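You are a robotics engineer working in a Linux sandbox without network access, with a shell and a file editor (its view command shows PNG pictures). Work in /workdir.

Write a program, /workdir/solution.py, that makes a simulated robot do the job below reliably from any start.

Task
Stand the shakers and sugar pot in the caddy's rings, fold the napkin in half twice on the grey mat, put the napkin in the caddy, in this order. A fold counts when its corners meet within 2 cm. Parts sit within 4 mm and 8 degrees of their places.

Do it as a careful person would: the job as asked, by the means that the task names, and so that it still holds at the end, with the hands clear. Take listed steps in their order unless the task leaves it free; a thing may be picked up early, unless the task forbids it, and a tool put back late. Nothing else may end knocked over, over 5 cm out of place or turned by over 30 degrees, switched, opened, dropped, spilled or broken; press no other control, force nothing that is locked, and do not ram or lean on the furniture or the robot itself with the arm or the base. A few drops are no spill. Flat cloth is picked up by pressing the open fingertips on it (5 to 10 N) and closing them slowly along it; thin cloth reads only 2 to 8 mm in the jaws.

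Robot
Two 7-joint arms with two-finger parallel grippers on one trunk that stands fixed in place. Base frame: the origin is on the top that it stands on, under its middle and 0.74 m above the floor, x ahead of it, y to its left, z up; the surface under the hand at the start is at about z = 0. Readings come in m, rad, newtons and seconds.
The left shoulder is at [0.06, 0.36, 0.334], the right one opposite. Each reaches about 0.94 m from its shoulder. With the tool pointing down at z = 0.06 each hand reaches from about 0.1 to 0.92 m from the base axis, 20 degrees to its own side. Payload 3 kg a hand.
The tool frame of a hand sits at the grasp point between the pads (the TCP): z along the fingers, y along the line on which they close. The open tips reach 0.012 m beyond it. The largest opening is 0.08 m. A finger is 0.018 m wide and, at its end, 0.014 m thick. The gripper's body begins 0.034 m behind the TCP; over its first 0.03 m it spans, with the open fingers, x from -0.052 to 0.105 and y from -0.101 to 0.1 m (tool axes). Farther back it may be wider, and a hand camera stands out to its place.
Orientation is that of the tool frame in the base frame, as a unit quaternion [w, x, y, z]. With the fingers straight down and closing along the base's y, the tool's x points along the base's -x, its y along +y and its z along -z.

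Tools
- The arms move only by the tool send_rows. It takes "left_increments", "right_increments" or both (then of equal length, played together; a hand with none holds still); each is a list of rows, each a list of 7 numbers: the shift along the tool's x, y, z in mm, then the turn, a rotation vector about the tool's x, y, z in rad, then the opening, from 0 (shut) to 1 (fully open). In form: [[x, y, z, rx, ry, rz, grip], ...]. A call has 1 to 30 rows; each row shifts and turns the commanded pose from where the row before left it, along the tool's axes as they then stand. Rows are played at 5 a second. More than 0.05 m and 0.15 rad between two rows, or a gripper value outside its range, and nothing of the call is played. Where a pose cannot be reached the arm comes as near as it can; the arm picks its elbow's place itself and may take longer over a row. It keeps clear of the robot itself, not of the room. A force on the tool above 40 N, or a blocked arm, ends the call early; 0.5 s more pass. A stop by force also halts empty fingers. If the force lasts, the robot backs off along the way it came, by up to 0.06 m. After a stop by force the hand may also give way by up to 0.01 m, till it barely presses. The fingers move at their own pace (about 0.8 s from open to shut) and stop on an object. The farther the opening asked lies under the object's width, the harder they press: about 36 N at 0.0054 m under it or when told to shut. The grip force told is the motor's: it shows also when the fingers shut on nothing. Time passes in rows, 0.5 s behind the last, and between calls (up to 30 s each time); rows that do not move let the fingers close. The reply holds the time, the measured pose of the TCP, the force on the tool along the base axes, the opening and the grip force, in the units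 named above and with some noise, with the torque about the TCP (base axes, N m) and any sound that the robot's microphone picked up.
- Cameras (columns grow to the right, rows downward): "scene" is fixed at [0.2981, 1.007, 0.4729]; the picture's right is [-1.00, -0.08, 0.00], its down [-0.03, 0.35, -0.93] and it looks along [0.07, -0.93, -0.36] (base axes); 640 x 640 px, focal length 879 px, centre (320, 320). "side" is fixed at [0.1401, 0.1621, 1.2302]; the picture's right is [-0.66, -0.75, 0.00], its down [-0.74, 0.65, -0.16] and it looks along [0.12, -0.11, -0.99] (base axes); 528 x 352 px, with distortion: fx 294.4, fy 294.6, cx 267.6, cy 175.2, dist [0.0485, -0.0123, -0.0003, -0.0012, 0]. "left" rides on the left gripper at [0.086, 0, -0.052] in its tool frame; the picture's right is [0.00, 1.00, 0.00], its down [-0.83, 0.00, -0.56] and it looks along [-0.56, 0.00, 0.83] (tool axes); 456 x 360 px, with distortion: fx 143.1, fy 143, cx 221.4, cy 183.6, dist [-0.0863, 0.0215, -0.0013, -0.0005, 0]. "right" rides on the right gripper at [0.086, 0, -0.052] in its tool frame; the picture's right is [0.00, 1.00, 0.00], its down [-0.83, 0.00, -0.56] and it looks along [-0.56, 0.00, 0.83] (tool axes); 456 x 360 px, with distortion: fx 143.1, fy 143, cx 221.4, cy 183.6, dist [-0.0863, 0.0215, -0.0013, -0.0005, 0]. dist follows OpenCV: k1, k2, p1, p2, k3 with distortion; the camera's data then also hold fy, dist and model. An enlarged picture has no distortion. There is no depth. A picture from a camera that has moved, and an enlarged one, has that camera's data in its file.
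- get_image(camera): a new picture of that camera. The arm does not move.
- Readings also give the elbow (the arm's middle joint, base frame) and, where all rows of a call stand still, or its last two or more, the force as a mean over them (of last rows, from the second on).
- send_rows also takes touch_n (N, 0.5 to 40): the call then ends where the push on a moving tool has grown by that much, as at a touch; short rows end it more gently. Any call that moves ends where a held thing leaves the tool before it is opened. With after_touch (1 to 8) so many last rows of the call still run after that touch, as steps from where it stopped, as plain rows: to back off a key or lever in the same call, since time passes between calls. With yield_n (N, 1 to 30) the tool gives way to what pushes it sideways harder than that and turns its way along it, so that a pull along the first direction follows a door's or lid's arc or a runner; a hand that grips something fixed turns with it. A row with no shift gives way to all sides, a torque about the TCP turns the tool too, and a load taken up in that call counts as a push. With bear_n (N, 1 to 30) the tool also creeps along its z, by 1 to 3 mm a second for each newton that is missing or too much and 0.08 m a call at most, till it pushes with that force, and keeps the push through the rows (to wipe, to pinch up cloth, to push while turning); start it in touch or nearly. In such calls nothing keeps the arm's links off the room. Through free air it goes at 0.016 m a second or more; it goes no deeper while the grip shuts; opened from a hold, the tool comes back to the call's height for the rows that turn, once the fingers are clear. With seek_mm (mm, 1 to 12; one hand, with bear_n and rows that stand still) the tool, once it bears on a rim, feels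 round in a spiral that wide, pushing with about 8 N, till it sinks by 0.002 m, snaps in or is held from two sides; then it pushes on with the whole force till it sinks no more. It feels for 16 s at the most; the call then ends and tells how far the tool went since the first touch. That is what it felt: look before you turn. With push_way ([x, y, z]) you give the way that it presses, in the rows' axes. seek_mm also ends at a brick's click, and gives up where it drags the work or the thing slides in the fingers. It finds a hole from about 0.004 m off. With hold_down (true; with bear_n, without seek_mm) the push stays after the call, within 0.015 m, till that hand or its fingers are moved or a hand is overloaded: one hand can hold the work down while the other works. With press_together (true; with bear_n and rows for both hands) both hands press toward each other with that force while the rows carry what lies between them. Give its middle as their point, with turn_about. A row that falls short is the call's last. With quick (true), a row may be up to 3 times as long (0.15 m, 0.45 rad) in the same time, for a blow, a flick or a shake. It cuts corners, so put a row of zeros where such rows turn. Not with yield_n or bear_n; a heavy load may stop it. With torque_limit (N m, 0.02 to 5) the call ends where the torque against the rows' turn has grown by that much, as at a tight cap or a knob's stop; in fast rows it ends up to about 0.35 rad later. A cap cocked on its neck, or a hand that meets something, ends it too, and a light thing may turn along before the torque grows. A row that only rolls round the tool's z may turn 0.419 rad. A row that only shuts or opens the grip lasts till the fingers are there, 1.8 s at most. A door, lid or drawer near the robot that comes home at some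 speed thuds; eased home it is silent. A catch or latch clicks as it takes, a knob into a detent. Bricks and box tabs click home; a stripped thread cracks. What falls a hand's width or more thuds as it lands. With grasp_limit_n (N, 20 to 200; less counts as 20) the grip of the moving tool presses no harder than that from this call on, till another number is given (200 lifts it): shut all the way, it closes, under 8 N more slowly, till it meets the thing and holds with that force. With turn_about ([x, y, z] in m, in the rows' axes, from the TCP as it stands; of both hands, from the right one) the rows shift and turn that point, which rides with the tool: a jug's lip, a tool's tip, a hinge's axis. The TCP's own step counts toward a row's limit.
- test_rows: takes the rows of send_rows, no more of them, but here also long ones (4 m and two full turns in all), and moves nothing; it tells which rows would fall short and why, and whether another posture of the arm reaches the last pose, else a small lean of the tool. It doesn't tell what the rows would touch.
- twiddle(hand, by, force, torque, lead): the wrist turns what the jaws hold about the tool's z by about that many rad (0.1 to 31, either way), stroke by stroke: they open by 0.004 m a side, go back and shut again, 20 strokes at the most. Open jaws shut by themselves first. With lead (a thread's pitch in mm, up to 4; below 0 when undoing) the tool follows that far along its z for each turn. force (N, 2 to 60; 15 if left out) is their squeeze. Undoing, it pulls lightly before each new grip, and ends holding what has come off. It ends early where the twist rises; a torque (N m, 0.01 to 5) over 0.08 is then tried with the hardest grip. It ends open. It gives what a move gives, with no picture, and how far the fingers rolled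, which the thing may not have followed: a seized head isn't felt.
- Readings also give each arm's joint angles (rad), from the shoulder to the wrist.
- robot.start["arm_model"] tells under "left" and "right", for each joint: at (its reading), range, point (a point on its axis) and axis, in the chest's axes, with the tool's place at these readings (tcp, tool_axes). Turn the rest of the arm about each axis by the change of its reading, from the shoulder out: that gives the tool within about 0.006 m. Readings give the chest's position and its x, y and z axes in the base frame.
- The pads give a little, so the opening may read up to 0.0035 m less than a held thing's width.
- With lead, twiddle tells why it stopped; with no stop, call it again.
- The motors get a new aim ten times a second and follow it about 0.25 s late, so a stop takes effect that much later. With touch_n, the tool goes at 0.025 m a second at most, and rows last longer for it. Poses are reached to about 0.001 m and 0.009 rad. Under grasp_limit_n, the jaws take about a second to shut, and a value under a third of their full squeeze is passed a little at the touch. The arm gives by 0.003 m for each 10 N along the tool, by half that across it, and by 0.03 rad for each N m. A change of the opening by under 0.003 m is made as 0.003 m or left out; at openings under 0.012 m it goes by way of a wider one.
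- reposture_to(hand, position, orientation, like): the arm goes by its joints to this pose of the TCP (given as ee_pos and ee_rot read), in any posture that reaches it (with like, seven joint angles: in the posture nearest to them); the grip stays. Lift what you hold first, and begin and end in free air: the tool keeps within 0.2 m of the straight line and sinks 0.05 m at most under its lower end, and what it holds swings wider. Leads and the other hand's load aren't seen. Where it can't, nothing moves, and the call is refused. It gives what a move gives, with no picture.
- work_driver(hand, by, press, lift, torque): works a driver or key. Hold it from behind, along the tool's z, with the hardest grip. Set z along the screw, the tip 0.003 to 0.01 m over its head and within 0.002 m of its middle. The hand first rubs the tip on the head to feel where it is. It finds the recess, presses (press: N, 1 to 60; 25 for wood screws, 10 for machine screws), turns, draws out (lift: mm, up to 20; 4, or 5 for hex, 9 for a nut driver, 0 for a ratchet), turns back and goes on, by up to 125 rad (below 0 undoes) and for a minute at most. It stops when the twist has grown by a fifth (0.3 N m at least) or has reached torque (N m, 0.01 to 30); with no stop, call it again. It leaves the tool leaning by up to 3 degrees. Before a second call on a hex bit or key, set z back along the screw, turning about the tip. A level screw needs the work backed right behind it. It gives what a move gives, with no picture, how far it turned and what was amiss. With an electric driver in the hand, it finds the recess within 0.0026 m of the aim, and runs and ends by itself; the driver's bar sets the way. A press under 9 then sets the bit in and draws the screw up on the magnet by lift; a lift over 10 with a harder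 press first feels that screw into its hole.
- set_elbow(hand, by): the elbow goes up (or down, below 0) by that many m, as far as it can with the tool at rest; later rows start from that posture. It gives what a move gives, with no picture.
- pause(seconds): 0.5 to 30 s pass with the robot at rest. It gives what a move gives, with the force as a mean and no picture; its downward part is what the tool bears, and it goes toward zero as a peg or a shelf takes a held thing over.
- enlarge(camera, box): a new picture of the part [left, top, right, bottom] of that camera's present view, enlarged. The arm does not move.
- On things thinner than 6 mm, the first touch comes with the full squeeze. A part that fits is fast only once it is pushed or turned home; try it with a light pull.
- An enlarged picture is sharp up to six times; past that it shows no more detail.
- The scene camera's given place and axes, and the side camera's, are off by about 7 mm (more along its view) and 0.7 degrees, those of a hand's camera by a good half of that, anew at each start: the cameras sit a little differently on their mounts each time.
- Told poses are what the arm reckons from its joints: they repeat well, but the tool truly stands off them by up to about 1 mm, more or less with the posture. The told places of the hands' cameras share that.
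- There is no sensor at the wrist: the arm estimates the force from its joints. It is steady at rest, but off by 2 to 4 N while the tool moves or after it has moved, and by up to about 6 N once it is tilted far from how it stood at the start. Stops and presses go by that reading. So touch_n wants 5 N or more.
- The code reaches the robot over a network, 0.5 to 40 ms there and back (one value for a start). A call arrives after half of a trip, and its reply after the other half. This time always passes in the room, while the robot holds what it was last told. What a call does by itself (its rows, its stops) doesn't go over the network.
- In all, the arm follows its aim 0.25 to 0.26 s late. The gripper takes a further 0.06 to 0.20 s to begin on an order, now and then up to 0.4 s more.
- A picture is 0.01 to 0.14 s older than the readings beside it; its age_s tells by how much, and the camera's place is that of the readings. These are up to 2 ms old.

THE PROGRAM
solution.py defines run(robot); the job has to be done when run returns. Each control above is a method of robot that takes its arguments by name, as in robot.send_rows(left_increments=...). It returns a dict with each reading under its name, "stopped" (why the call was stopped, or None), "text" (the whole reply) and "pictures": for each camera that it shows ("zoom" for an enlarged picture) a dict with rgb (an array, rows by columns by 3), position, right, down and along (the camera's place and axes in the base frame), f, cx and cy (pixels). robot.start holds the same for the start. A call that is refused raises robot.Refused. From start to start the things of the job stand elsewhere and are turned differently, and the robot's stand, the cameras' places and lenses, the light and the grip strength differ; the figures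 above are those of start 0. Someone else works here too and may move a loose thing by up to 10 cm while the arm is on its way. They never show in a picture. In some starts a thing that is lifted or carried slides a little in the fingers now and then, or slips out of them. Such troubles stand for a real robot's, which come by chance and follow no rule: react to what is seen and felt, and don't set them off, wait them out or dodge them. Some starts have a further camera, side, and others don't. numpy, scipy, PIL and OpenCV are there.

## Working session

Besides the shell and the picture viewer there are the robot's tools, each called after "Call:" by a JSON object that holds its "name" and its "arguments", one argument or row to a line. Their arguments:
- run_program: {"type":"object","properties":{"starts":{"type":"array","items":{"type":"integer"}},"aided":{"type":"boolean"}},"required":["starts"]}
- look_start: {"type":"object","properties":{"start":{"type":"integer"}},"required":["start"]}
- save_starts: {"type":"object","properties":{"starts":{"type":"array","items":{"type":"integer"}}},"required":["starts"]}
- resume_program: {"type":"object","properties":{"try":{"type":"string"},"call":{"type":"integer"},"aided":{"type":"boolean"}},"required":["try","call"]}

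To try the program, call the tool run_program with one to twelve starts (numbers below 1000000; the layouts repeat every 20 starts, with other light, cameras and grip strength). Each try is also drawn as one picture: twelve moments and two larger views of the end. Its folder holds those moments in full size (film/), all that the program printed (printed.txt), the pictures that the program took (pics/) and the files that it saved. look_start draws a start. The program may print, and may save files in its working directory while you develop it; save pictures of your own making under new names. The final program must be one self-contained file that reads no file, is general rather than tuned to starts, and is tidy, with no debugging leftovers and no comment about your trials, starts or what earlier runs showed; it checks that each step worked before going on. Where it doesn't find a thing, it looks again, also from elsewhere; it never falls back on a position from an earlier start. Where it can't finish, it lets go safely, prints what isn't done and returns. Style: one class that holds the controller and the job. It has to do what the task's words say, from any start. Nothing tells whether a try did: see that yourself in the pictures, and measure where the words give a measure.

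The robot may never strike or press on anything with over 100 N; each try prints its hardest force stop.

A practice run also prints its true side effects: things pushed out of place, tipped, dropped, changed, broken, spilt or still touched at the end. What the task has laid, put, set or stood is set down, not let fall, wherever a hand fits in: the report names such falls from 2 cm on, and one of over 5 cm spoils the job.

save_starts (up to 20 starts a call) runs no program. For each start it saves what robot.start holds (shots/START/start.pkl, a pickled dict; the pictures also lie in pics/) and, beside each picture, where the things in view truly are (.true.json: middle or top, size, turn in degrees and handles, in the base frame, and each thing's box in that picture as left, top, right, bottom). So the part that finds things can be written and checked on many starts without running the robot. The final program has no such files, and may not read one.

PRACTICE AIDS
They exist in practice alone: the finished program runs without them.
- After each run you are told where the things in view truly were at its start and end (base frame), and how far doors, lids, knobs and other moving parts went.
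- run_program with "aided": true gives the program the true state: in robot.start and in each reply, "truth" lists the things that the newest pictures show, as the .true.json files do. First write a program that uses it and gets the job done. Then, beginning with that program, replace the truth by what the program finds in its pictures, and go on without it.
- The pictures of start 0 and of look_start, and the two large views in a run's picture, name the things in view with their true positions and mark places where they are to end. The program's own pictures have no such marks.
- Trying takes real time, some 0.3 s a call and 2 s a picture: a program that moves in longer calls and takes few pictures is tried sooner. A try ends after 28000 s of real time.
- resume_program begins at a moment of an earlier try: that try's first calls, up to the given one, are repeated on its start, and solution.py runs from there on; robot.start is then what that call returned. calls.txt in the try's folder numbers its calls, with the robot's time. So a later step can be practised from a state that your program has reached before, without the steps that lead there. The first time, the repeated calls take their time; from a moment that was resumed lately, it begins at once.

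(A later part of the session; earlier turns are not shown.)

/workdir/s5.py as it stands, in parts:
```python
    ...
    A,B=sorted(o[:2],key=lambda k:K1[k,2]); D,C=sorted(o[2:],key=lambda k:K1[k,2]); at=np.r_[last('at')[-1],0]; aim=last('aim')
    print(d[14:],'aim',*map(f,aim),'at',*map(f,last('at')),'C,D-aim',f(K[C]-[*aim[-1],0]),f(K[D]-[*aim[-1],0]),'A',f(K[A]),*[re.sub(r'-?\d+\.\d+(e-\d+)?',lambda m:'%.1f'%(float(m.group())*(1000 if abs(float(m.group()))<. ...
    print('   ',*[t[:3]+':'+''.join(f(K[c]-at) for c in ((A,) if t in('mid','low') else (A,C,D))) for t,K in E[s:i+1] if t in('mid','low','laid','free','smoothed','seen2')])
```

```bash
cd /workdir; for r in 137_start47 136_start45 137_start50; do grep "K \|w \|shape" runs/$r/log.txt | sed 's/np.float64//g; s/array//g; s/ open.*gaps.*//' | cut -c1-130 | awk '/K mid/{c++} c>=1' | grep -v "K st\|w cor\|K ld\|w span\|K hung\|K aimed" | head -18 | tail -15; echo; done; python3 ov.py 3 0.0011 seen1:0 137_start47 136_start45 137_start50
```

```text
[50 86s] w free right [ 588. -269.] [(([ 604., -269.]), (0.76))]
[50 86s] K mid [[251, -85, 107], [269, -280, 1], [601, -261, 14], [578, -73, 110]]
[50 86s] w at [ 265. -274.] [ 604. -269.]
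[53 90s] K laid [[254, -257, 7], [268, -285, 1], [601, -263, 14], [588, -226, 7]]
[67 129s] K seen1 [[265, -290, 10], [273, -282, 1], [601, -262, 11], [593, -269, 13]]
[67 129s] shape 1 [[262, -292], [604, -269], [610, -100], [263, -121]] [ 7.  1. 13.  3.] 0.929
[71 134s] w aim [ 602. -114.] [ 600. -270.]
[73 141s] w pinch [0.0025, 0.0029]
[75 141s] K held [[265, -290, 10], [273, -281, 1], [563, -261, 10], [562, -267, 21]]
[77 147s] K mid [[412, -264, 9], [419, -256, 1], [566, -262, 112], [564, -269, 122]]
[77 147s] w at [ 413. -104.] [ 410. -260.]
[88 155s] K laid [[403, -262, 6], [411, -252, 1], [454, -259, 8], [452, -265, 18]]
[98 182s] K seen2 [[409, -263, 1], [417, -253, 1], [399, -256, 14], [389, -266, 5]]
[98 182s] shape 2 [[394, -263], [572, -260], [553, -85], [376, -107]] [ 11.   8.  11. -10.] 1.027
[104 198s] w pinch [0.0029]

[58 108s] w free right [ 588. -270.] [(([ 575., -276.]), (0.5))]
[58 108s] K mid [[253, -85, 109], [267, -278, 1], [570, -243, 1], [582, -76, 109]]
[58 108s] w at [ 265. -273.] [ 575. -276.]
[61 112s] K laid [[255, -253, 10], [266, -287, 1], [572, -253, 1], [557, -230, 5]]
[75 151s] K seen1 [[258, -287, 8], [267, -284, 1], [585, -249, 4], [569, -279, 20]]
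[75 151s] shape 1 [[256, -287], [581, -283], [603, -121], [263, -119]] [-11.  -4.   5.   1.] 0.973
[79 156s] w aim [ 599. -128.] [ 583. -278.]
[81 163s] w pinch [0.0042, 0.0038]
[83 163s] K held [[253, -286, 8], [262, -284, 1], [542, -245, 17], [540, -261, 46]]
[85 169s] K mid [[411, -294, 8], [420, -293, 1], [560, -248, 119], [546, -256, 143]]
[85 169s] w at [ 427. -145.] [ 411. -295.]
[90 178s] K laid [[396, -291, 1], [406, -289, 1], [450, -274, 15], [436, -283, 40]]
[100 207s] K seen2 [[400, -290, 1], [410, -288, 1], [410, -280, 12], [416, -299, 1]]
[100 207s] shape 2 [[401, -295], [567, -316], [583, -144], [405, -147]] [ -0.   5.  10. -19.] 1.028
[106 223s] w pinch [0.0028]

[54 94s] K laid [[250, -246, 10], [263, -277, 1], [599, -280, 6], [582, -230, 9]]
[68 133s] K seen1 [[255, -282, 9], [265, -275, 1], [598, -273, 7], [587, -274, 8]]
[68 133s] shape 1 [[252, -283], [600, -273], [607, -104], [264, -114]] [14.  2.  9.  2.] 0.931
[72 138s] w aim [ 599. -117.] [ 594. -279.]
[74 144s] w pinch [0.0031, 0.0028]
[76 144s] K held [[256, -283, 9], [266, -275, 1], [551, -259, 21], [552, -251, 35]]
[78 151s] K mid [[423, -303, 8], [433, -294, 1], [560, -259, 125], [560, -251, 139]]
[78 151s] w at [ 427. -137.] [ 422. -299.]
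[91 160s] K laid [[407, -305, 1], [421, -295, 1], [444, -289, 19], [444, -281, 33]]
[101 190s] K seen2 [[410, -300, 1], [424, -291, 1], [412, -295, 7], [402, -293, 3]]
[101 190s] shape 2 [[408, -300], [579, -313], [587, -144], [408, -134]] [ 4.  2. 12. -1.] 1.0
[107 206s] w pinch [0.0028]
[108 206s] K held [[402, -294, 1], [417, -285, 1], [406, -291, 7], [397, -287, 4]]
[118 217s] K laid [[505, 34, 7], [521, 40, 6], [502, 46, 11], [493, 46, 6]]
[123 231s] K seen2 [[505, 34, 7], [521, 39, 6], [501, 47, 12], [493, 46, 6]]
```

View /workdir/v/m.png

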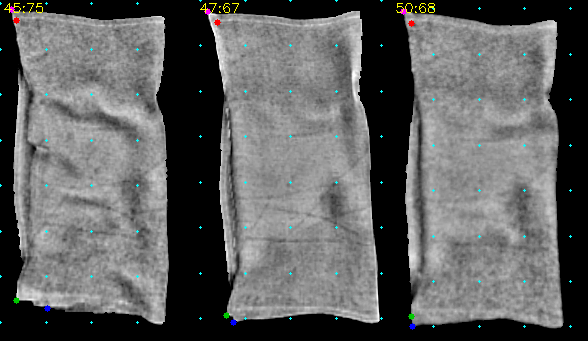

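```bash
cd /workdir && cat src/80_napkin.py && cat src/90_run.py
```

```text
    # ------------------------------------------------------------ handling cloth

    def on_mat(self, ahead, from_left):
        """The place on the mat that lies so far ahead of its middle and so far in from its left edge."""
        return in_frame(self.mat, (ahead, self.mat[4] / 2 - from_left))

    def lane(self, far, ahead):
        """A place for the napkin's middle line, far in from the mat's left edge and at least so far from the trunk."""
        return self.on_mat(max(0.02, ahead - self.mat[0]), far)

    def lane_end(self):
        """How far in from the mat's left edge both hands can go together."""
        return min(0.315, self.on_mat(0.0, 0.0)[1] - self.shoulder["right"][1] - 0.03)

    def cloth_in(self, view, z):
        return outline_of(view, hide_caddy(view, cloth_mask(view), self.caddy), z)

    def see_napkin(self):
        """The outline of the whole napkin, from above."""
        self.park("left")
        centres = [self.on_mat(-0.1, -0.1), self.on_mat(0.02, 0.2), self.caddy[:2], self.on_mat(-0.05, -0.25),
                   self.on_mat(0.02, 0.38)]
        for centre in centres if self.napkin is None else [self.napkin] + centres:
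            for half in (0.27, 0.33):
                stand = np.clip(centre, self.on_mat(-0.03, 0.33), [self.on_mat(0.1, 0.0)[0], self.caddy[1]])
                view = self.look_from_above("right", centre, half, stand - centre + [0.05, 0.0], top=0.02)
                z = LAYER * 2 ** self.folds
                outline = self.cloth_in(view, z)
                if outline is None or area_of(outline) < 0.08 * NAPKIN ** 2:
                    break
                pixels, centre = project(view, at(outline, z)), outline.mean(0)
                if pixels.min() > 3 and np.all(pixels.max(0) < np.array(view["rgb"].shape[1::-1]) - 4):
                    self.napkin = centre
                    trueK(self, "seen%d" % self.folds, False)  #D
                    return outline
        raise RuntimeError("the napkin wasn't found")

    def edge_grip(self, hand, corner, way, backs, pitches=(0.0, 0.25, -0.2), margin=MARGIN):
        """A grip beside a corner, on the edge that leaves it anticlockwise (way 1) or clockwise (-1); None if none.

        The back of the hand faces along that edge (back 1) or the other way (-1).
        """
        along, inward = turned(corner.inward, -way * np.pi / 4), turned(corner.inward, way * np.pi / 4)
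        if corner.point[1] < self.on_mat(0.0, self.mat[4] - 0.04)[1]:
            return None
        for pitch, run_up, back in product(pitches, (RUN_UP, 0.014, 0.008), backs):
            grip = Grip(corner.point + margin * along + FLAP * inward, inward, along,
                        pointing_down(heading(back * along), pitch), FLAP, margin, FLAP + run_up)
            position, rotation, opening = astride(grip, z=0.004)
            points = position + rotation.apply(hand_points(opening))
            own, other = (length(position[:2] - self.shoulder[side][:2]) for side in (hand, OTHER[hand]))
            if (own > 0.37 and other > 0.26 and self.reaches(hand, position, rotation)
                    and clearance(points, self.posts(None), self.fence()) > 0.003):
                return grip
        return None

    def way_to(self, hand, grip):
        """Poses from where the hand is to above a grip; the turning is done a little short of it."""
        position, rotation, opening = astride(grip, z=0.07)
        return [(*pose, opening) for pose in self.route(hand, self.pose(hand), (position - [0.015, 0.0, 0.0], rotation),
                                                        CLEAR_HEIGHT)]

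    def approach(self, grips):
        """Ways to above some grips, taken together or one hand first, after which the arms can pinch; None if none."""
        for waiting in (None, *grips) if len(grips) > 1 else (None,):
            wait = [(None,)] * (3 if waiting else 0)
            ways = {hand: wait + self.way_to(hand, grip) if hand == waiting else self.way_to(hand, grip) + wait
                    for hand, grip in grips.items()}
            if self.feasible({hand: ways[hand] + [astride(grip), (at(grip.place, 0.12),)]
                              for hand, grip in grips.items()}):
                return ways
        return None

    def hover(self, grips):
        self.move(self.approach(grips) or {hand: self.way_to(hand, grip) for hand, grip in grips.items()})

    def aim(self, grips, layers):
        """Hover over grips and fit them to the napkin's edges as the hands see them from there."""
        self.hover(grips)
        aimed = {}
        for hand, grip in grips.items():
            view = self.look(hand, shifted(grip, -grip.flap / 2).place, 0.03 + max(grip.flap, grip.margin))
            z = LAYER * (1 + layers) / 2
            side = edge_offset(view, shifted(grip, -0.008, -grip.margin).place, -grip.along, z)
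            inside = max(0.0, 0.012 - grip.margin - (side or 0.0))
            front = edge_offset(view, shifted(grip, -grip.flap, inside).place, -grip.inward, z)
            print("aim", hand, front, side)  #D
            if front is None or (side is None and grip.margin < FOLD_MARGIN):
                raise RuntimeError("the napkin isn't where it was")
            outside = (view["eye"][:2] - grip.place) @ grip.along < 0
            aimed[hand] = shifted(grip, -front, -(side or 0.0) * outside)
        trueK(self, "aimed", False); print("w aim", *[(shifted(g, -g.flap, -g.margin).place * 1000).round() for g in aimed.values()])  #D
        return aimed

    def pinch(self, grips, layers=1):
        """Pick up the cloth from above some grips; a hand that misses it tries again farther in."""
        for hand in grips:
            self.bend_wrist(hand)
        for deeper in (0.0, 0.012):
            missing = {hand: shifted(grip, deeper)._replace(flap=grip.flap + deeper, gap=grip.gap + deeper)
                       for hand, grip in grips.items() if not self.holds_cloth(hand)}
            if missing:
                self.close_on(missing, layers)
                grips = {**grips, **missing}
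        self.held = list(grips)
        self.check_hold()
        return grips

    def bend_wrist(self, hand):
        """Swing the elbow out if the wrist is nearly straight: like that the arm can't tell how hard it presses."""
        if abs(self.reading[hand + "_joint angles"][5]) < 0.3:
            self.reading = self.robot.set_elbow(hand=hand, by=-0.05)

    def close_on(self, grips, layers):
        """Press the open fingertips down and bring the outer one slowly to the inner one."""
        down, left = [(1.0, z) for z in (0.04, 0.03, 0.02, 0.008, 0.003, 0.0, 0.0, 0.0)], 1.0
        rows = round(max(grip.gap for grip in grips.values()) / 0.0045)
        for _ in range(3):
            closing = [(part, 0.0) for part in np.linspace(left, 0, 2 + int(rows * left))[1:]]
            if self.attempt(self.move, {hand: [astride(grip, layers, *station) for station in down + closing]
                                        for hand, grip in grips.items()}, grasp_limit_n=200):
                break
            down, left = [], min(1.0, max(self.width(hand) / grip.gap for hand, grip in grips.items()))
        print("press", [(self.position(hand)[2], self.reading[hand + "_ft_force"][2], self.reading[hand + "_joint angles"][5]) for hand in grips])  #D
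        self.opening.update(dict.fromkeys(grips, 0.0))
        self.attempt(self.move, {hand: [(self.position(hand) + z * UP,) for z in (0.006, 0.014)] for hand in grips})
        print("w pinch", [self.width(hand) for hand in grips]); print("tcp", [self.position(h).tolist() for h in HANDS])  #D

    def holds_cloth(self, hand):
        return self.opening[hand] == 0 and self.width(hand) > 0.0006

    def check_hold(self):
        if not all(self.holds_cloth(hand) for hand in self.held):
            raise RuntimeError("the napkin isn't in the fingers")

    def carry(self, grips, stations, step=0.015):
        """Take the hands through stations, each the arguments of a waypoint relative to their grips."""
        self.move({hand: [waypoint(grip, *station) for station in stations] for hand, grip in grips.items()}, step)
        self.check_hold()

    def drop_edge(self, grips, layers):
        """Set the held edge down at the grips, on top of some layers, let it go, smooth it and lift the hands."""
        floor = LAYER * layers
        self.carry(grips, ((0.0, floor + 0.007), (0.0, floor + 0.002)))
        trueK(self, "laid")  #D
        self.held = []
        self.carry(grips, [(0.005, floor + 0.002, 0.01), *[(0.011, floor + 0.003, 0.026)] * 2,
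                           (0.011, floor + 0.035, 0.026)], 0.02)
        self.smooth({hand: shifted(grip, grip.flap) for hand, grip in grips.items()}, layers)
        self.lift_hands(grips)
        for hand, grip in sorted(grips.items(), reverse=True):
            if grip.margin > 0.03:
                self.smooth_corner(hand, grip, layers)

    def smooth_corner(self, hand, grip, layers):
        """Stroke out the corner beside the place of a grip."""
        outward = unit(grip.inward - grip.along)
        yaw = yaw_of(grip.rotation) + wrap(heading(outward) - heading(grip.inward))
        corner = grip._replace(place=shifted(grip, grip.flap, -grip.margin).place, inward=outward,
                               rotation=pointing_down(yaw))
        if hand == "left":
            self.park("right")
        above = waypoint(corner, -STROKE, 0.08)
        self.move({hand: [(at(above[0], 0.14), corner.rotation), above]})
        self.bend_wrist(hand)
        self.smooth({hand: corner}, layers)
        self.lift_hands([hand])

    def smooth(self, grips, layers):
        """Pin the cloth with one fingertip, a stroke short of the grips, and stroke it out to them with the other."""
        down = [(-STROKE, LAYER * layers + z, 0.0) for z in (0.035, 0.035, 0.02, 0.008, 0.003)]
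        stroke = [(opening / 2 - STROKE, SQUASHED * layers + 0.00025, opening, 0.0055)
                  for opening in (0.0, *np.linspace(0.0, FULL_OPENING, 12), FULL_OPENING)]
        self.attempt(self.carry, grips, down + stroke, 0.02)

    def lay_edge(self, grips):
        """Make the next fold: bring the held edge down on the free one in an arc, and leave it there."""
        print("w at", *[(shifted(g, g.flap, -g.margin).place * 1000).round() for g in grips.values()])  #D
        layers = 2 * 2 ** self.folds
        grips = {hand: shifted(grip, *ALLOWANCES[self.folds][hand]) for hand, grip in grips.items()}
        self.carry(grips, [(-short, LAYER * layers + z) for short, z in LANDINGS[self.folds]], PACES[self.folds])
        if self.folds: self.look("right", shifted(grips["right"], 0.03, -0.02).place, 0.07)  #D
        self.folds += 1
        self.drop_edge(grips, layers)

    def lift_hands(self, hands):
        """Lift hands from the cloth; the left one backs out from under the right arm as it rises."""
        ways = {"left": ((0.0, 0.0, 0.035), (0.0, 0.02, 0.06), (0.0, 0.13, 0.17)),
                "right": ((0.0, 0.0, 0.035), (0.0, 0.0, 0.08), (-0.02, 0.0, 0.2))}
        self.move({hand: [(at(self.position(hand)[:2] + (x, y), max(z, self.position(hand)[2])),)
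                          for x, y, z in ways[hand]] for hand in hands})

    # ------------------------------------------------------------ spreading the napkin

    def novelty(self, point):
        return -0.35 * sum(length(point - place) < 0.04 for place in self.tried)

    def slide_across(self, corners):
        """Press the shut fingertips on a corner and slide the napkin by it to the other side of the mat."""
        beside = self.napkin[1] > self.on_mat(0.0, 0.0)[1]
        goals = [self.on_mat(0.535 - self.mat[0], 0.4), self.on_mat(-0.04, 0.42), self.on_mat(0.1, 0.1), self.on_mat(-0.08, 0.08)]
        goal = max(goals, key=lambda place: length(place - self.napkin))
        for corner in sorted(corners, key=lambda c: c.inward @ unit(goal - c.point) - c.merit - self.novelty(c.point)):
            for hand, way in ((hand, way) for hand in HANDS[::-1] for way in ((-1,) if beside else (-1, 1))):
                grip = self.edge_grip(hand, corner, way, (1, -1), margin=SLIDE_MARGIN)
                if grip and self.reaches(hand, at(goal, 0.02), grip.rotation):
                    self.tried.append(corner.point)
                    self.park(OTHER[hand])
                    self.hover({hand: grip})
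                    self.bend_wrist(hand)
                    grip = shifted(grip, -0.015)
                    self.carry({hand: grip}, [(0.0, z) for z in (0.06, 0.06, 0.04, 0.02, 0.008, 0.003, 0.0005, 0.0005)], 0.045)
                    way = [grip.place + (goal - grip.place) * [part ** 2, part] for part in np.linspace(0.2, 1, 5)]
                    self.move({hand: [waypoint(grip._replace(place=place), 0.0, 0.0005) for place in way]}, 0.02)
                    self.napkin, self.tried = goal - 0.2 * unit(goal - grip.place), []
                    self.lift_hands([hand])
                    return
        raise RuntimeError("no corner of the napkin can be reached")

    def corner_pair(self, corners, rim, flat):
        """The two corners likeliest to be neighbours, and grips for both hands at them; None if there are none."""
        pairs = []
        for first in corners:
            for second in corners:
                span = length(second.point - first.point)
                way = 1 if (second.index - first.index) % rim < rim / 2 else -1
                if 0.21 < span < NAPKIN + 0.035 and unit(second.point - first.point) @ unit([1.0, -1.0]) > -0.35:
                    margin = FOLD_MARGIN if flat else MARGIN
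                    apart = np.interp(span - 2 * margin, (0.194, 0.254), (0.2, 0.0))
                    grips = {"left": self.edge_grip("left", first, way, (1,), (-apart, 0.0, 0.25), margin),
                             "right": self.edge_grip("right", second, -way, (-1,), (apart, 0.25, -0.2), margin)}
                    merit = sum(corner.merit + self.novelty(corner.point) * (not flat) for corner in (first, second))
                    if all(grips.values()):
                        pairs.append((merit + 3 * min(span, NAPKIN) + (second.point - first.point)[0] / span,
                                      [first.point, second.point], grips))
        pairs.sort(key=lambda pair: -pair[0])
        return next((pair[1:] for pair in pairs if self.approach(pair[-1])), None)

    def stretch(self, grips):
        """Press the shut fingertips on two corners and draw them apart, which opens pleats between them."""
        grips = {hand: shifted(grip, 0.012 - grip.flap, 0.008 - grip.margin) for hand, grip in grips.items()}
        slack = NAPKIN - 0.01 - length(grips["right"].place - grips["left"].place)
        pressed = SQUASHED - 0.001
        self.hover(grips)
        self.move({hand: [waypoint(grip, 0.0, z) for z in (0.05, 0.05, 0.04, 0.02, 0.008, 0.003, pressed, pressed)]
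                   + [waypoint(shifted(grip, -0.4 * part * slack, -part * share * slack), 0.0, pressed)
                      for part in np.linspace(0, 1, 9)]
                   for (hand, grip), share in zip(grips.items(), (0.3, 0.7))})
        self.lift_hands(grips)

    def swing(self, stations, *arguments, **options):
        """Take both hands through stations: their middle, height, span from left to right hand, and lean apart."""
        def pose(side, middle, z, span, lean):
            if lean is None:
                return at(middle + side * span / 2, z), None
            pitch = lean * (side < 0) * np.interp(middle[1] - self.shoulder["right"][1], (0.07, 0.22), (0.8, 0.0))
            pitch += side * np.interp(length(span), (0.21, 0.29), (0.22, 0.0))
            return (at(middle + side * span / 2, z),
                    leaning(pointing_down(heading(span), pitch), lean * (0.85 - 0.15 * side), -side * left_of(span)))

        self.move({hand: [pose(side, *station) for station in stations] for hand, side in zip(HANDS, (-1, 1))},
                  *arguments, **options)
        self.check_hold()

    def span(self):
        return (self.position("right") - self.position("left"))[:2]

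    def as_held(self, grips):
        """Grips of a long edge, moved to where the upright hands now hold it."""
        along = unit(self.span())
        return {hand: grip._replace(place=self.position(hand)[:2], inward=-left_of(along), along=way * along,
                                    rotation=self.rotation(hand)) for (hand, grip), way in zip(grips.items(), (1, -1))}

    def hang(self, grips):
        """Lift the napkin by two pinched corners and pull it taut over the mat's left edge. Returns the hands' span."""
        across, start = direction(self.mat[2]), self.lane(0.02, 0.412)
        span, full = grips["right"].place - grips["left"].place, NAPKIN - sum(grip.margin for grip in grips.values())
        middle, width = grips["left"].place + span / 2, min(length(span), full - 0.009) - 0.003
        aside = middle + [0.0, max(0.0, start[1] - 0.07 - grips["left"].place[1])]
        self.swing([(middle, max(0.05, self.position("left")[2]), span, None), (aside, 0.17, span, 0.15),
                    ((aside + start) / 2, 0.28, width * unit(unit(span) + across), 0.4),
                    (start, 0.37, width * across, 0.4)], 0.035)
        for _ in range(2):
            if length(self.span()) < full - 0.008:
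                self.swing([(start, 0.37, (full + 0.016) * across, None)], touch_n=5)
        print("w span", self.span(), [self.reading[hand + "_ft_force"] for hand in HANDS])  #D
        return (length(self.span()) - 0.004) * across

    def lay_out(self, grips, span):
        """Lay the hanging napkin out over the mat from left to right, and let go."""
        end, ahead = self.lane_end() + 0.02, 0.29 + length(span) / 2
        self.swing([(self.lane(far, ahead), z, span, lean) for far, z, lean in
                    ((0.0, 0.35, 0.35), (0.03, 0.315, 0.35), (0.11, 0.27, 0.35), (0.24, 0.12, 0.15),
                     (end - 0.025, 0.05, 0.0))], 0.03)
        self.napkin = self.lane(0.2, ahead)
        grips = {hand: shifted(grip, 0.025) for hand, grip in self.as_held(grips).items()}
        self.tried = [shifted(grip, grip.flap, -grip.margin).place for grip in grips.values()]
        self.drop_edge(grips, 1)

    # ------------------------------------------------------------ folding

    def corners_near(self, expected, reach, half):
        """The ends of the napkin's free edge, each as the hand on its side sees it; None for one that doesn't lie well."""
        along, found = unit(expected[1] - expected[0]), []
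        for hand, place, side in zip(HANDS, expected, (-1, 1)):
            outline = self.cloth_in(self.look(hand, place, half), 0.007)
            corners = [corner for corner in ([] if outline is None else corners_of(outline))
                       if length(corner.point - place) < reach and corner.inward @ (left_of(along) - side * along) > 1.0]
            print("w free", hand, (place * 1000).round(), [((c.point * 1000).round(), round(c.merit, 2)) for c in corners])  #D
            best = max(corners, key=lambda corner: corner.merit, default=None)
            found.append(best.point if best and best.merit > 0.2 else None)
        trueK(self, "mid", False)  #D
        return found

    def fold_over(self, grips, drift):
        """Trail the napkin toward the mat's left edge by the held edge and lay that on the free one.

        With a drift it is hung out first, and comes down so far sideways, which unrolls a corner that is tucked under.
        Returns False, with the edge still held, if the free corners don't lie well.
        """
        far = self.lane_end()
        if drift is None:
            span = length(self.span()) * direction(self.mat[2])
            stations = [((self.position("left") + self.position("right"))[:2] / 2, 0.06, self.span(), None)]
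        else:
            span = self.hang(grips)
            trueK(self, "hung")  #D
            drift = min(drift, self.fence() - 0.655)
            stations = [(self.lane(far - back, 0.405) + part * drift * unit(span), z, span, lean)
                        for back, z, lean, part in DRAPE]
        self.swing(stations + [(self.lane(far - back, 0.39), z, span, 0.0)
                               for back, z in ((0.27, 0.125), (0.305, 0.125), (0.26, 0.125), (0.235, 0.12))], 0.025)
        middle = self.lane(far - 0.06, 0.39)
        target = self.corners_near([middle + side * unit(span) * NAPKIN / 2 for side in (-1, 1)], 0.07, 0.11)
        if any(corner is None for corner in target) or length(target[1] - target[0]) < 0.92 * NAPKIN:
            return False
        self.napkin = np.mean(target, 0) + NAPKIN / 4 * left_of(unit(span))
        self.lay_edge(over_edge(self.as_held(grips), target))
        return True

    def fold_once(self, outline):
        """Bring the napkin a stage nearer to its first fold: onto the mat, spread out, or folded."""
        corners = corners_of(outline)
        share = area_of(outline) / NAPKIN ** 2
        flat = is_flat(corners, share)
        print("open", round(share, 2), flat, [((c.point * 1000).round().astype(int).tolist(), round(c.merit, 2)) for c in corners])  #D
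        pair = self.corner_pair(corners, len(outline), share > 0.75) if share > 0.33 else None
        if pair is None:
            return self.slide_across(corners)
        points, grips = pair
        self.stretched = not self.stretched and share > 0.6 and length(points[1] - points[0]) < NAPKIN - 0.025
        if self.stretched:
            return self.stretch(grips)
        self.tried += points
        if share > 0.75 and grips["left"].inward[1] < -0.8:
            keep(self)  #D
            grips = self.pinch(self.aim(grips, 1))
            trueK(self, "held")  #D
            if any(self.fold_over(self.as_held(grips) if retry else grips, drift)
                   for retry, drift in enumerate((None if flat else 0.0, 0.06))):
                return
            grips = self.as_held(grips)
        else:
            self.hover(grips)
            grips = self.pinch(grips)
        self.lay_out(grips, self.hang(grips))

    def fold_again(self, corners):
        """Fold the far end of the halved napkin onto its near end, after drawing that away from the trunk."""
        grips = self.pinch(back_to_back(self.aim(far_edge_grips(corners), 2)), 2)
        for h in HANDS: self.look(h, grips[h].place, 0.06)  #D
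        trueK(self, "held", False)  #D
        right = grips["right"]
        top = right.place[0] - min(self.fence() - 0.11, 0.6)
        self.carry(grips, ((0.0, 0.02), *((top + ahead, z) for ahead, z in RAISING)), 0.01)
        expected = corners[0] - ((corners[0] - right.place) @ right.inward - top - 0.2) * right.inward
        outline = self.cloth_in(self.look("right", expected, 0.11), 0.005)
        corner = None if outline is None else corner_toward(outline, right.inward - right.along)
        trueK(self, "mid", False)  #D
        if corner is None or length(corner - expected) > 0.07:
            raise RuntimeError("the near end of the napkin doesn't lie well")
        shift = corner - shifted(right, right.flap, -right.margin).place
        self.napkin = corner + NAPKIN / 4 * (right.along - right.inward)
        self.lay_edge({hand: grip._replace(place=grip.place + shift) for hand, grip in grips.items()})

    def put_in_caddy(self, corners):
        """Pinch all layers at the napkin's closed edge and trail it low over the tray's wall."""
        self.park("right")
        self.hover({"left": spine_grip(corners)})
        view = self.look("left", corners.mean(0), 0.13)
        outline = self.cloth_in(view, 4 * LAYER)
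        print("aim4", None if outline is None else ((quadrangle(outline) - corners) * 1000).round().tolist())  #D
        if outline is None or length(quadrangle(outline)[2:].mean(0) - corners[2:].mean(0)) > 0.02:
            raise RuntimeError("the napkin isn't where it was")
        grip = self.pinch({"left": spine_grip(corners)}, 4)["left"]
        self.look("left", grip.place, 0.09)  #D
        trueK(self, "held", False)  #D
        end = grip._replace(place=in_frame(self.caddy, (0.4 * SPINE_SHIFT - 0.005, 0.098 - grip.flap)),
                            inward=-left_of(direction(self.caddy[2])), rotation=pointing_down(self.caddy[2]))
        before = waypoint(end, 0.241, TRAIL)
        self.move({"left": [waypoint(grip, -0.01, 0.025), (at((grip.place + before[0][:2]) / 2, TRAIL),), before]}, 0.007)
        self.check_hold()
        self.napkin = self.caddy[:2]
        self.carry({"left": end}, ((0.131, TRAIL), (0.071, 0.04), (0.003, 0.025), (0.0, 0.012),
                                   (0.0, CADDY_FLOOR + 0.004)), 0.007)
        trueK(self, "laid")  #D
        self.undo_pinch(end, CADDY_FLOOR)

    def undo_pinch(self, grip, floor):
        """Let go of the folded napkin by the reverse of the stroke that gathered it."""
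        self.held, wide = [], grip.flap - 0.003
        self.attempt(self.carry, {"left": grip}, [(-part * wide / 2, floor + 4 * SQUASHED - 0.002, part * wide)
                                                  for part in (0.0, *np.linspace(0, 1, 12), 1.0)])
        self.move({"left": [(self.position("left") + z * UP,) for z in (0.01, 0.03, 0.1)]}, 0.02)

    def in_caddy(self, outline):
        """Whether an outline is that of the folded napkin, lying within the tray's walls."""
        box = bounding_box(outline)
        reach = np.abs(turned(outline - self.caddy[:2], -self.caddy[2])).max()
        print("tray", box, reach, area_of(outline) / NAPKIN ** 2)  #D
        return reach < TRAY_HALF + 0.003 and area_of(outline) > max(0.14 * NAPKIN ** 2, 0.75 * box[3] * box[4])

    def release_cloth(self):
        """After a trouble: bring down what is still held of the napkin, let it go and take the hands away."""
        holding, self.held = [hand for hand in HANDS if self.holds_cloth(hand) and hand in self.held], []
        if holding:
            self.attempt(self.move, {hand: [(at(self.position(hand), 0.04),)] for hand in holding}, touch_n=12)
            self.attempt(self.set_opening, dict.fromkeys(holding, 0.03))
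        low = [hand for hand in HANDS if self.position(hand)[2] < CLEAR_HEIGHT - 0.01]
        if low:
            self.attempt(self.lift_hands, low)
        self.park_both()

    def serve_napkin(self):
        for _ in range(ROUNDS):
            try:
                outline = self.see_napkin()
                if self.folds == 2 and self.in_caddy(outline):
                    return
                if self.folds: is_folded(outline, self.folds)  #D
                keep(self)  #D
                if self.folds == 0:
                    self.fold_once(outline)
                elif self.folds == 1:
                    self.fold_again(quadrangle(outline))
                else:
                    self.put_in_caddy(quadrangle(outline))
            except (RuntimeError, self.robot.Refused) as trouble:
                print(f"Trouble: {trouble}")
                self.release_cloth()
        raise RuntimeError("the napkin isn't folded and in the caddy")

    # ------------------------------------------------------------ the job

    def do(self):
        try:
            self.find_workplace()
            self.stand_things()
            self.serve_napkin()
        except (RuntimeError, self.robot.Refused) as trouble:
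            print(f"Not done: {trouble}")
        self.park_both()


def run(robot):
    CaddyJob(robot).do()
```

```bash
cd /workdir && cat e.py && cat src/05_const.py && cat mk.sh mkfinal.sh
```

```text
def until(job, folds):
    for _ in range(7):
        job.last = o = job.see_napkin()
        if job.folds == folds: keep(job); return
        if job.folds: is_folded(o, 1); job.fold_again(quadrangle(o))
        else: job.fold_once(o)
_lay = CaddyJob.lay_edge
def lay_edge(self, grips):
        if not self.folds: return _lay(self, grips)
        print("w at", *[(shifted(g, g.flap, -g.margin).place * 1000).round() for g in grips.values()])
        r = grips['right']; corner = shifted(r, r.flap, -r.margin).place
        grips = {hand: shifted(grip, *ALLOWANCES[1][hand]) for hand, grip in grips.items()}
        S = [(-short, LAYER * 4 + z) for short, z in LANDINGS[1]]
        def see():
            o = self.cloth_in(self.look('right', corner, 0.07), 0.005); trueK(self, 'ld', False)
            c = corner_toward(o, r.inward - r.along); tip = o[np.argmax(o @ (r.inward - r.along))]; print('w cor', (c*1000).round(), (tip*1000).round()); return c
        for part in (S[:1], S[1:2], S[2:3], S[3:5]):
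            self.carry(grips, part, 0.01); c = see()
        for _ in range(2):
            s = (c - corner) @ r.inward
            if not 0.004 < s < 0.03: break
            grips = {h: shifted(g, s) for h, g in grips.items()}; corner = corner + s * r.inward; print('CHASE', s)
            self.carry(grips, S[4:5], 0.006); c = see()
        self.carry(grips, S[5:], 0.006)
        self.folds += 1
        self.drop_edge(grips, 4)
CaddyJob.lay_edge = lay_edge
def put_in_caddy(self, corners, V):
        self.park("right")
        self.hover({"left": spine_grip(corners)})
        print("aim4", 0)
        grip = self.pinch({"left": spine_grip(corners)}, 4)["left"]
        self.look("left", grip.place, 0.09)
        trueK(self, "held", False)
        end = grip._replace(place=in_frame(self.caddy, (0.016, 0.098 - grip.flap)),
                            inward=-left_of(direction(self.caddy[2])), rotation=pointing_down(self.caddy[2]))
        before = waypoint(end, 0.241, TRAIL)
        way = [waypoint(grip, -0.01, 0.025), (at((grip.place + before[0][:2]) / 2, TRAIL),), before]
        self.move({"left": way}, 0.012); trueK(self, "st")
        for part in ((((0.17,.075),(0.1,.075)),((0.06,.075),),((0.03,.055),(0.003,.025))), (((0.17,.105),(0.125,.105)),((0.085,.105),),((0.05,.08),(0.025,.052),(0.003,.025))))[V]:
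            self.carry({"left": end}, part, 0.012); trueK(self, "st"); print('tcp', [self.position(h).tolist() for h in HANDS])
        self.napkin = self.caddy[:2]
        self.carry({"left": end}, ((0.0, 0.012), (0.0, CADDY_FLOOR + 0.004)), 0.007)
        trueK(self, "laid")
        self.undo_pinch(end, CADDY_FLOOR)
@guarded
def run(robot):
    job = begin(robot); V = layout(job) % 2; print('VAR', V)
    skip_things(job); until(job, 2); is_folded(job.last, 2); put_in_caddy(job, quadrangle(job.last), V); job.in_caddy(job.see_napkin())
OTHER = {"left": "right", "right": "left"}
FULL_OPENING, CLEAR_HEIGHT, STEEP = 0.08, 0.15, 0.9
WRIST_MIDDLE, WRIST_RANGE = {"left": -0.785, "right": 0.785}, 2.7
SURVEY_POSES = (("right", (0.27, 0.24), (0.09, -0.28)), ("right", (0.27, 0.24), (0.05, -0.08)),
                ("left", (0.27, 0.24), (0.15, 0.23)), ("right", (0.3, -0.15), (0.12, -0.15)),
                ("left", (0.45, 0.2), (0.0, 0.12)), ("right", (0.4, -0.15), (0.03, 0.15)))

# The caddy's shape in its own frame: origin in the tray's middle, rings toward -x.
TRAY_HALF, TRAY_WALL, CADDY_FLOOR, CADDY_TOP = 0.1155, 0.004, 0.005, 0.026
RING_WALL = 0.0027
RINGS = (("shaker", (-0.147, -0.0777), 0.019), ("sugar pot", (-0.147, 0.0), 0.026),
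         ("shaker", (-0.147, 0.0777), 0.019))

# Outline and rims (radius, height) of each thing, and where its colour speaks for or against it (the same, weight).
THINGS = {
    "shaker": {"radius": 0.017, "hold": 0.049, "rims": ((0.0158, 0.0555),),
               "outline": ((0.0165, 0.0), (0.017, 0.05), (0.0158, 0.0655), (0.012, 0.07), (0.007, 0.073)),
               "bands": ((0.017, 0.036, 0.33), (0.017, 0.041, 0.33), (0.017, 0.046, 0.33), (0.047, 0.036, -1.0),
                         (0.008, 0.065, -1.0))},
    "sugar pot": {"radius": 0.024, "hold": 0.046, "rims": ((0.022, 0.049), (0.022, 0.053)),
                  "outline": ((0.0235, 0.0), (0.024, 0.045), (0.022, 0.053)),
                  "bands": ((0.024, 0.012, 0.3), (0.024, 0.03, 0.4), (0.024, 0.039, -0.5), (0.024, 0.046, 0.7),
                            (0.054, 0.016, -1.0), (0.008, 0.065, -1.0))},
}
THING_TOP = 0.073
# Where, from a ring's middle, a thing is lowered until it goes in.
FEELING_ROUND = [radius * np.array([np.cos(angle), np.sin(angle)]) for radius, count in ((0, 1), (0.003, 6), (0.0057, 10))
                 for angle in np.arange(count) * 2 * np.pi / count]
ANY_YAW = (None, *np.arange(24) * np.pi / 12)
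Thing = namedtuple("Thing", "kind place yaw floor")
Corner = namedtuple("Corner", "point inward merit index")
NAPKIN = 0.335
# A grip: where the inner fingertip stands, the level direction from the outer tip to it, the direction along the edge
# away from the corner, how far that place is from the edge (flap) and from the corner (margin), and the tips' gap.
Grip = namedtuple("Grip", "place inward along rotation flap margin gap")
MARGIN, FLAP, RUN_UP, STROKE = 0.02, 0.035, 0.021, 0.074
SLIDE_MARGIN, FOLD_MARGIN, DOUBLE_MARGINS, DOUBLE_FLAP = 0.025, 0.04, (0.022, 0.033), 0.044
SPINE_FLAP, SPINE_SHIFT = 0.047, 0.025
# The tool's height with its fingertips on the bare mat.
TIP_HEIGHT, TIP_THICKNESS = 0.012, 0.014
# To pinch so many layers: how much lower the tool aims, and how much higher the inner fingertip is than the outer.
PINCHES = {1: (0.0015, 0.0008), 2: (0.0014, 0.002), 4: (0.003, 0.0008)}
# A layer of the cloth, lying loose and under a fingertip.
LAYER, SQUASHED = 0.002, 0.0008
# For each fold, the arc on which the held edge comes down: how far short of its place, and how high.
LANDINGS = (((0.115, 0.1), (0.085, 0.07), (0.058, 0.043), (0.036, 0.026), (0.026, 0.022), (0.016, 0.019),
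             (0.007, 0.015), (0.001, 0.01)),
            ((0.07, 0.112), (0.046, 0.082), (0.028, 0.047), (0.019, 0.026), (0.016, 0.022), (0.008, 0.019),
             (0.004, 0.015), (0.001, 0.01)))
# The way of the held edge before the second fold: how far back from the farthest place, and how high.
RAISING = ((0.0, 0.19), (0.02, 0.125), (0.04, 0.115))
# For each fold, how much farther and inward the hands go, for the cloth that the pinch and the fold take up.
ALLOWANCES = ({"left": (0.02, -0.0105), "right": (0.011, 0.0065)}, {"left": (0.011, 0.006), "right": (0.008, -0.006)})
PACES = (0.015, 0.006)
# To drape the hanging napkin: how far back from the lane's end the hands are, how high, how far they lean apart,
# and what part of a sideways drift is still to come.
DRAPE = ((0.15, 0.37, 0.45, 0.5), (0.0, 0.37, 0.5, 1.0), (0.0, 0.35, 0.5, 1.0), (0.03, 0.315, 0.5, 1.0),
         (0.11, 0.27, 0.35, 0.2), (0.22, 0.16, 0.1, 0.0))
TRAIL, ROUNDS = 0.045, 12
cd /workdir; cat src/[0-8]*.py dev.py e.py > solution.py; python3 -c "import ast;ast.parse(open('solution.py').read())"; python3 -m pyflakes solution.py 2>/dev/null | grep -v "imported but\|redefinition" | head
cd /workdir; cat src/[0-9]*.py | grep -v '#D$' > final.py; cp final.py solution.py; python3 -m pyflakes solution.py; wc -l solution.py; awk 'length>120{print FILENAME": "FNR}' solution.py
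```

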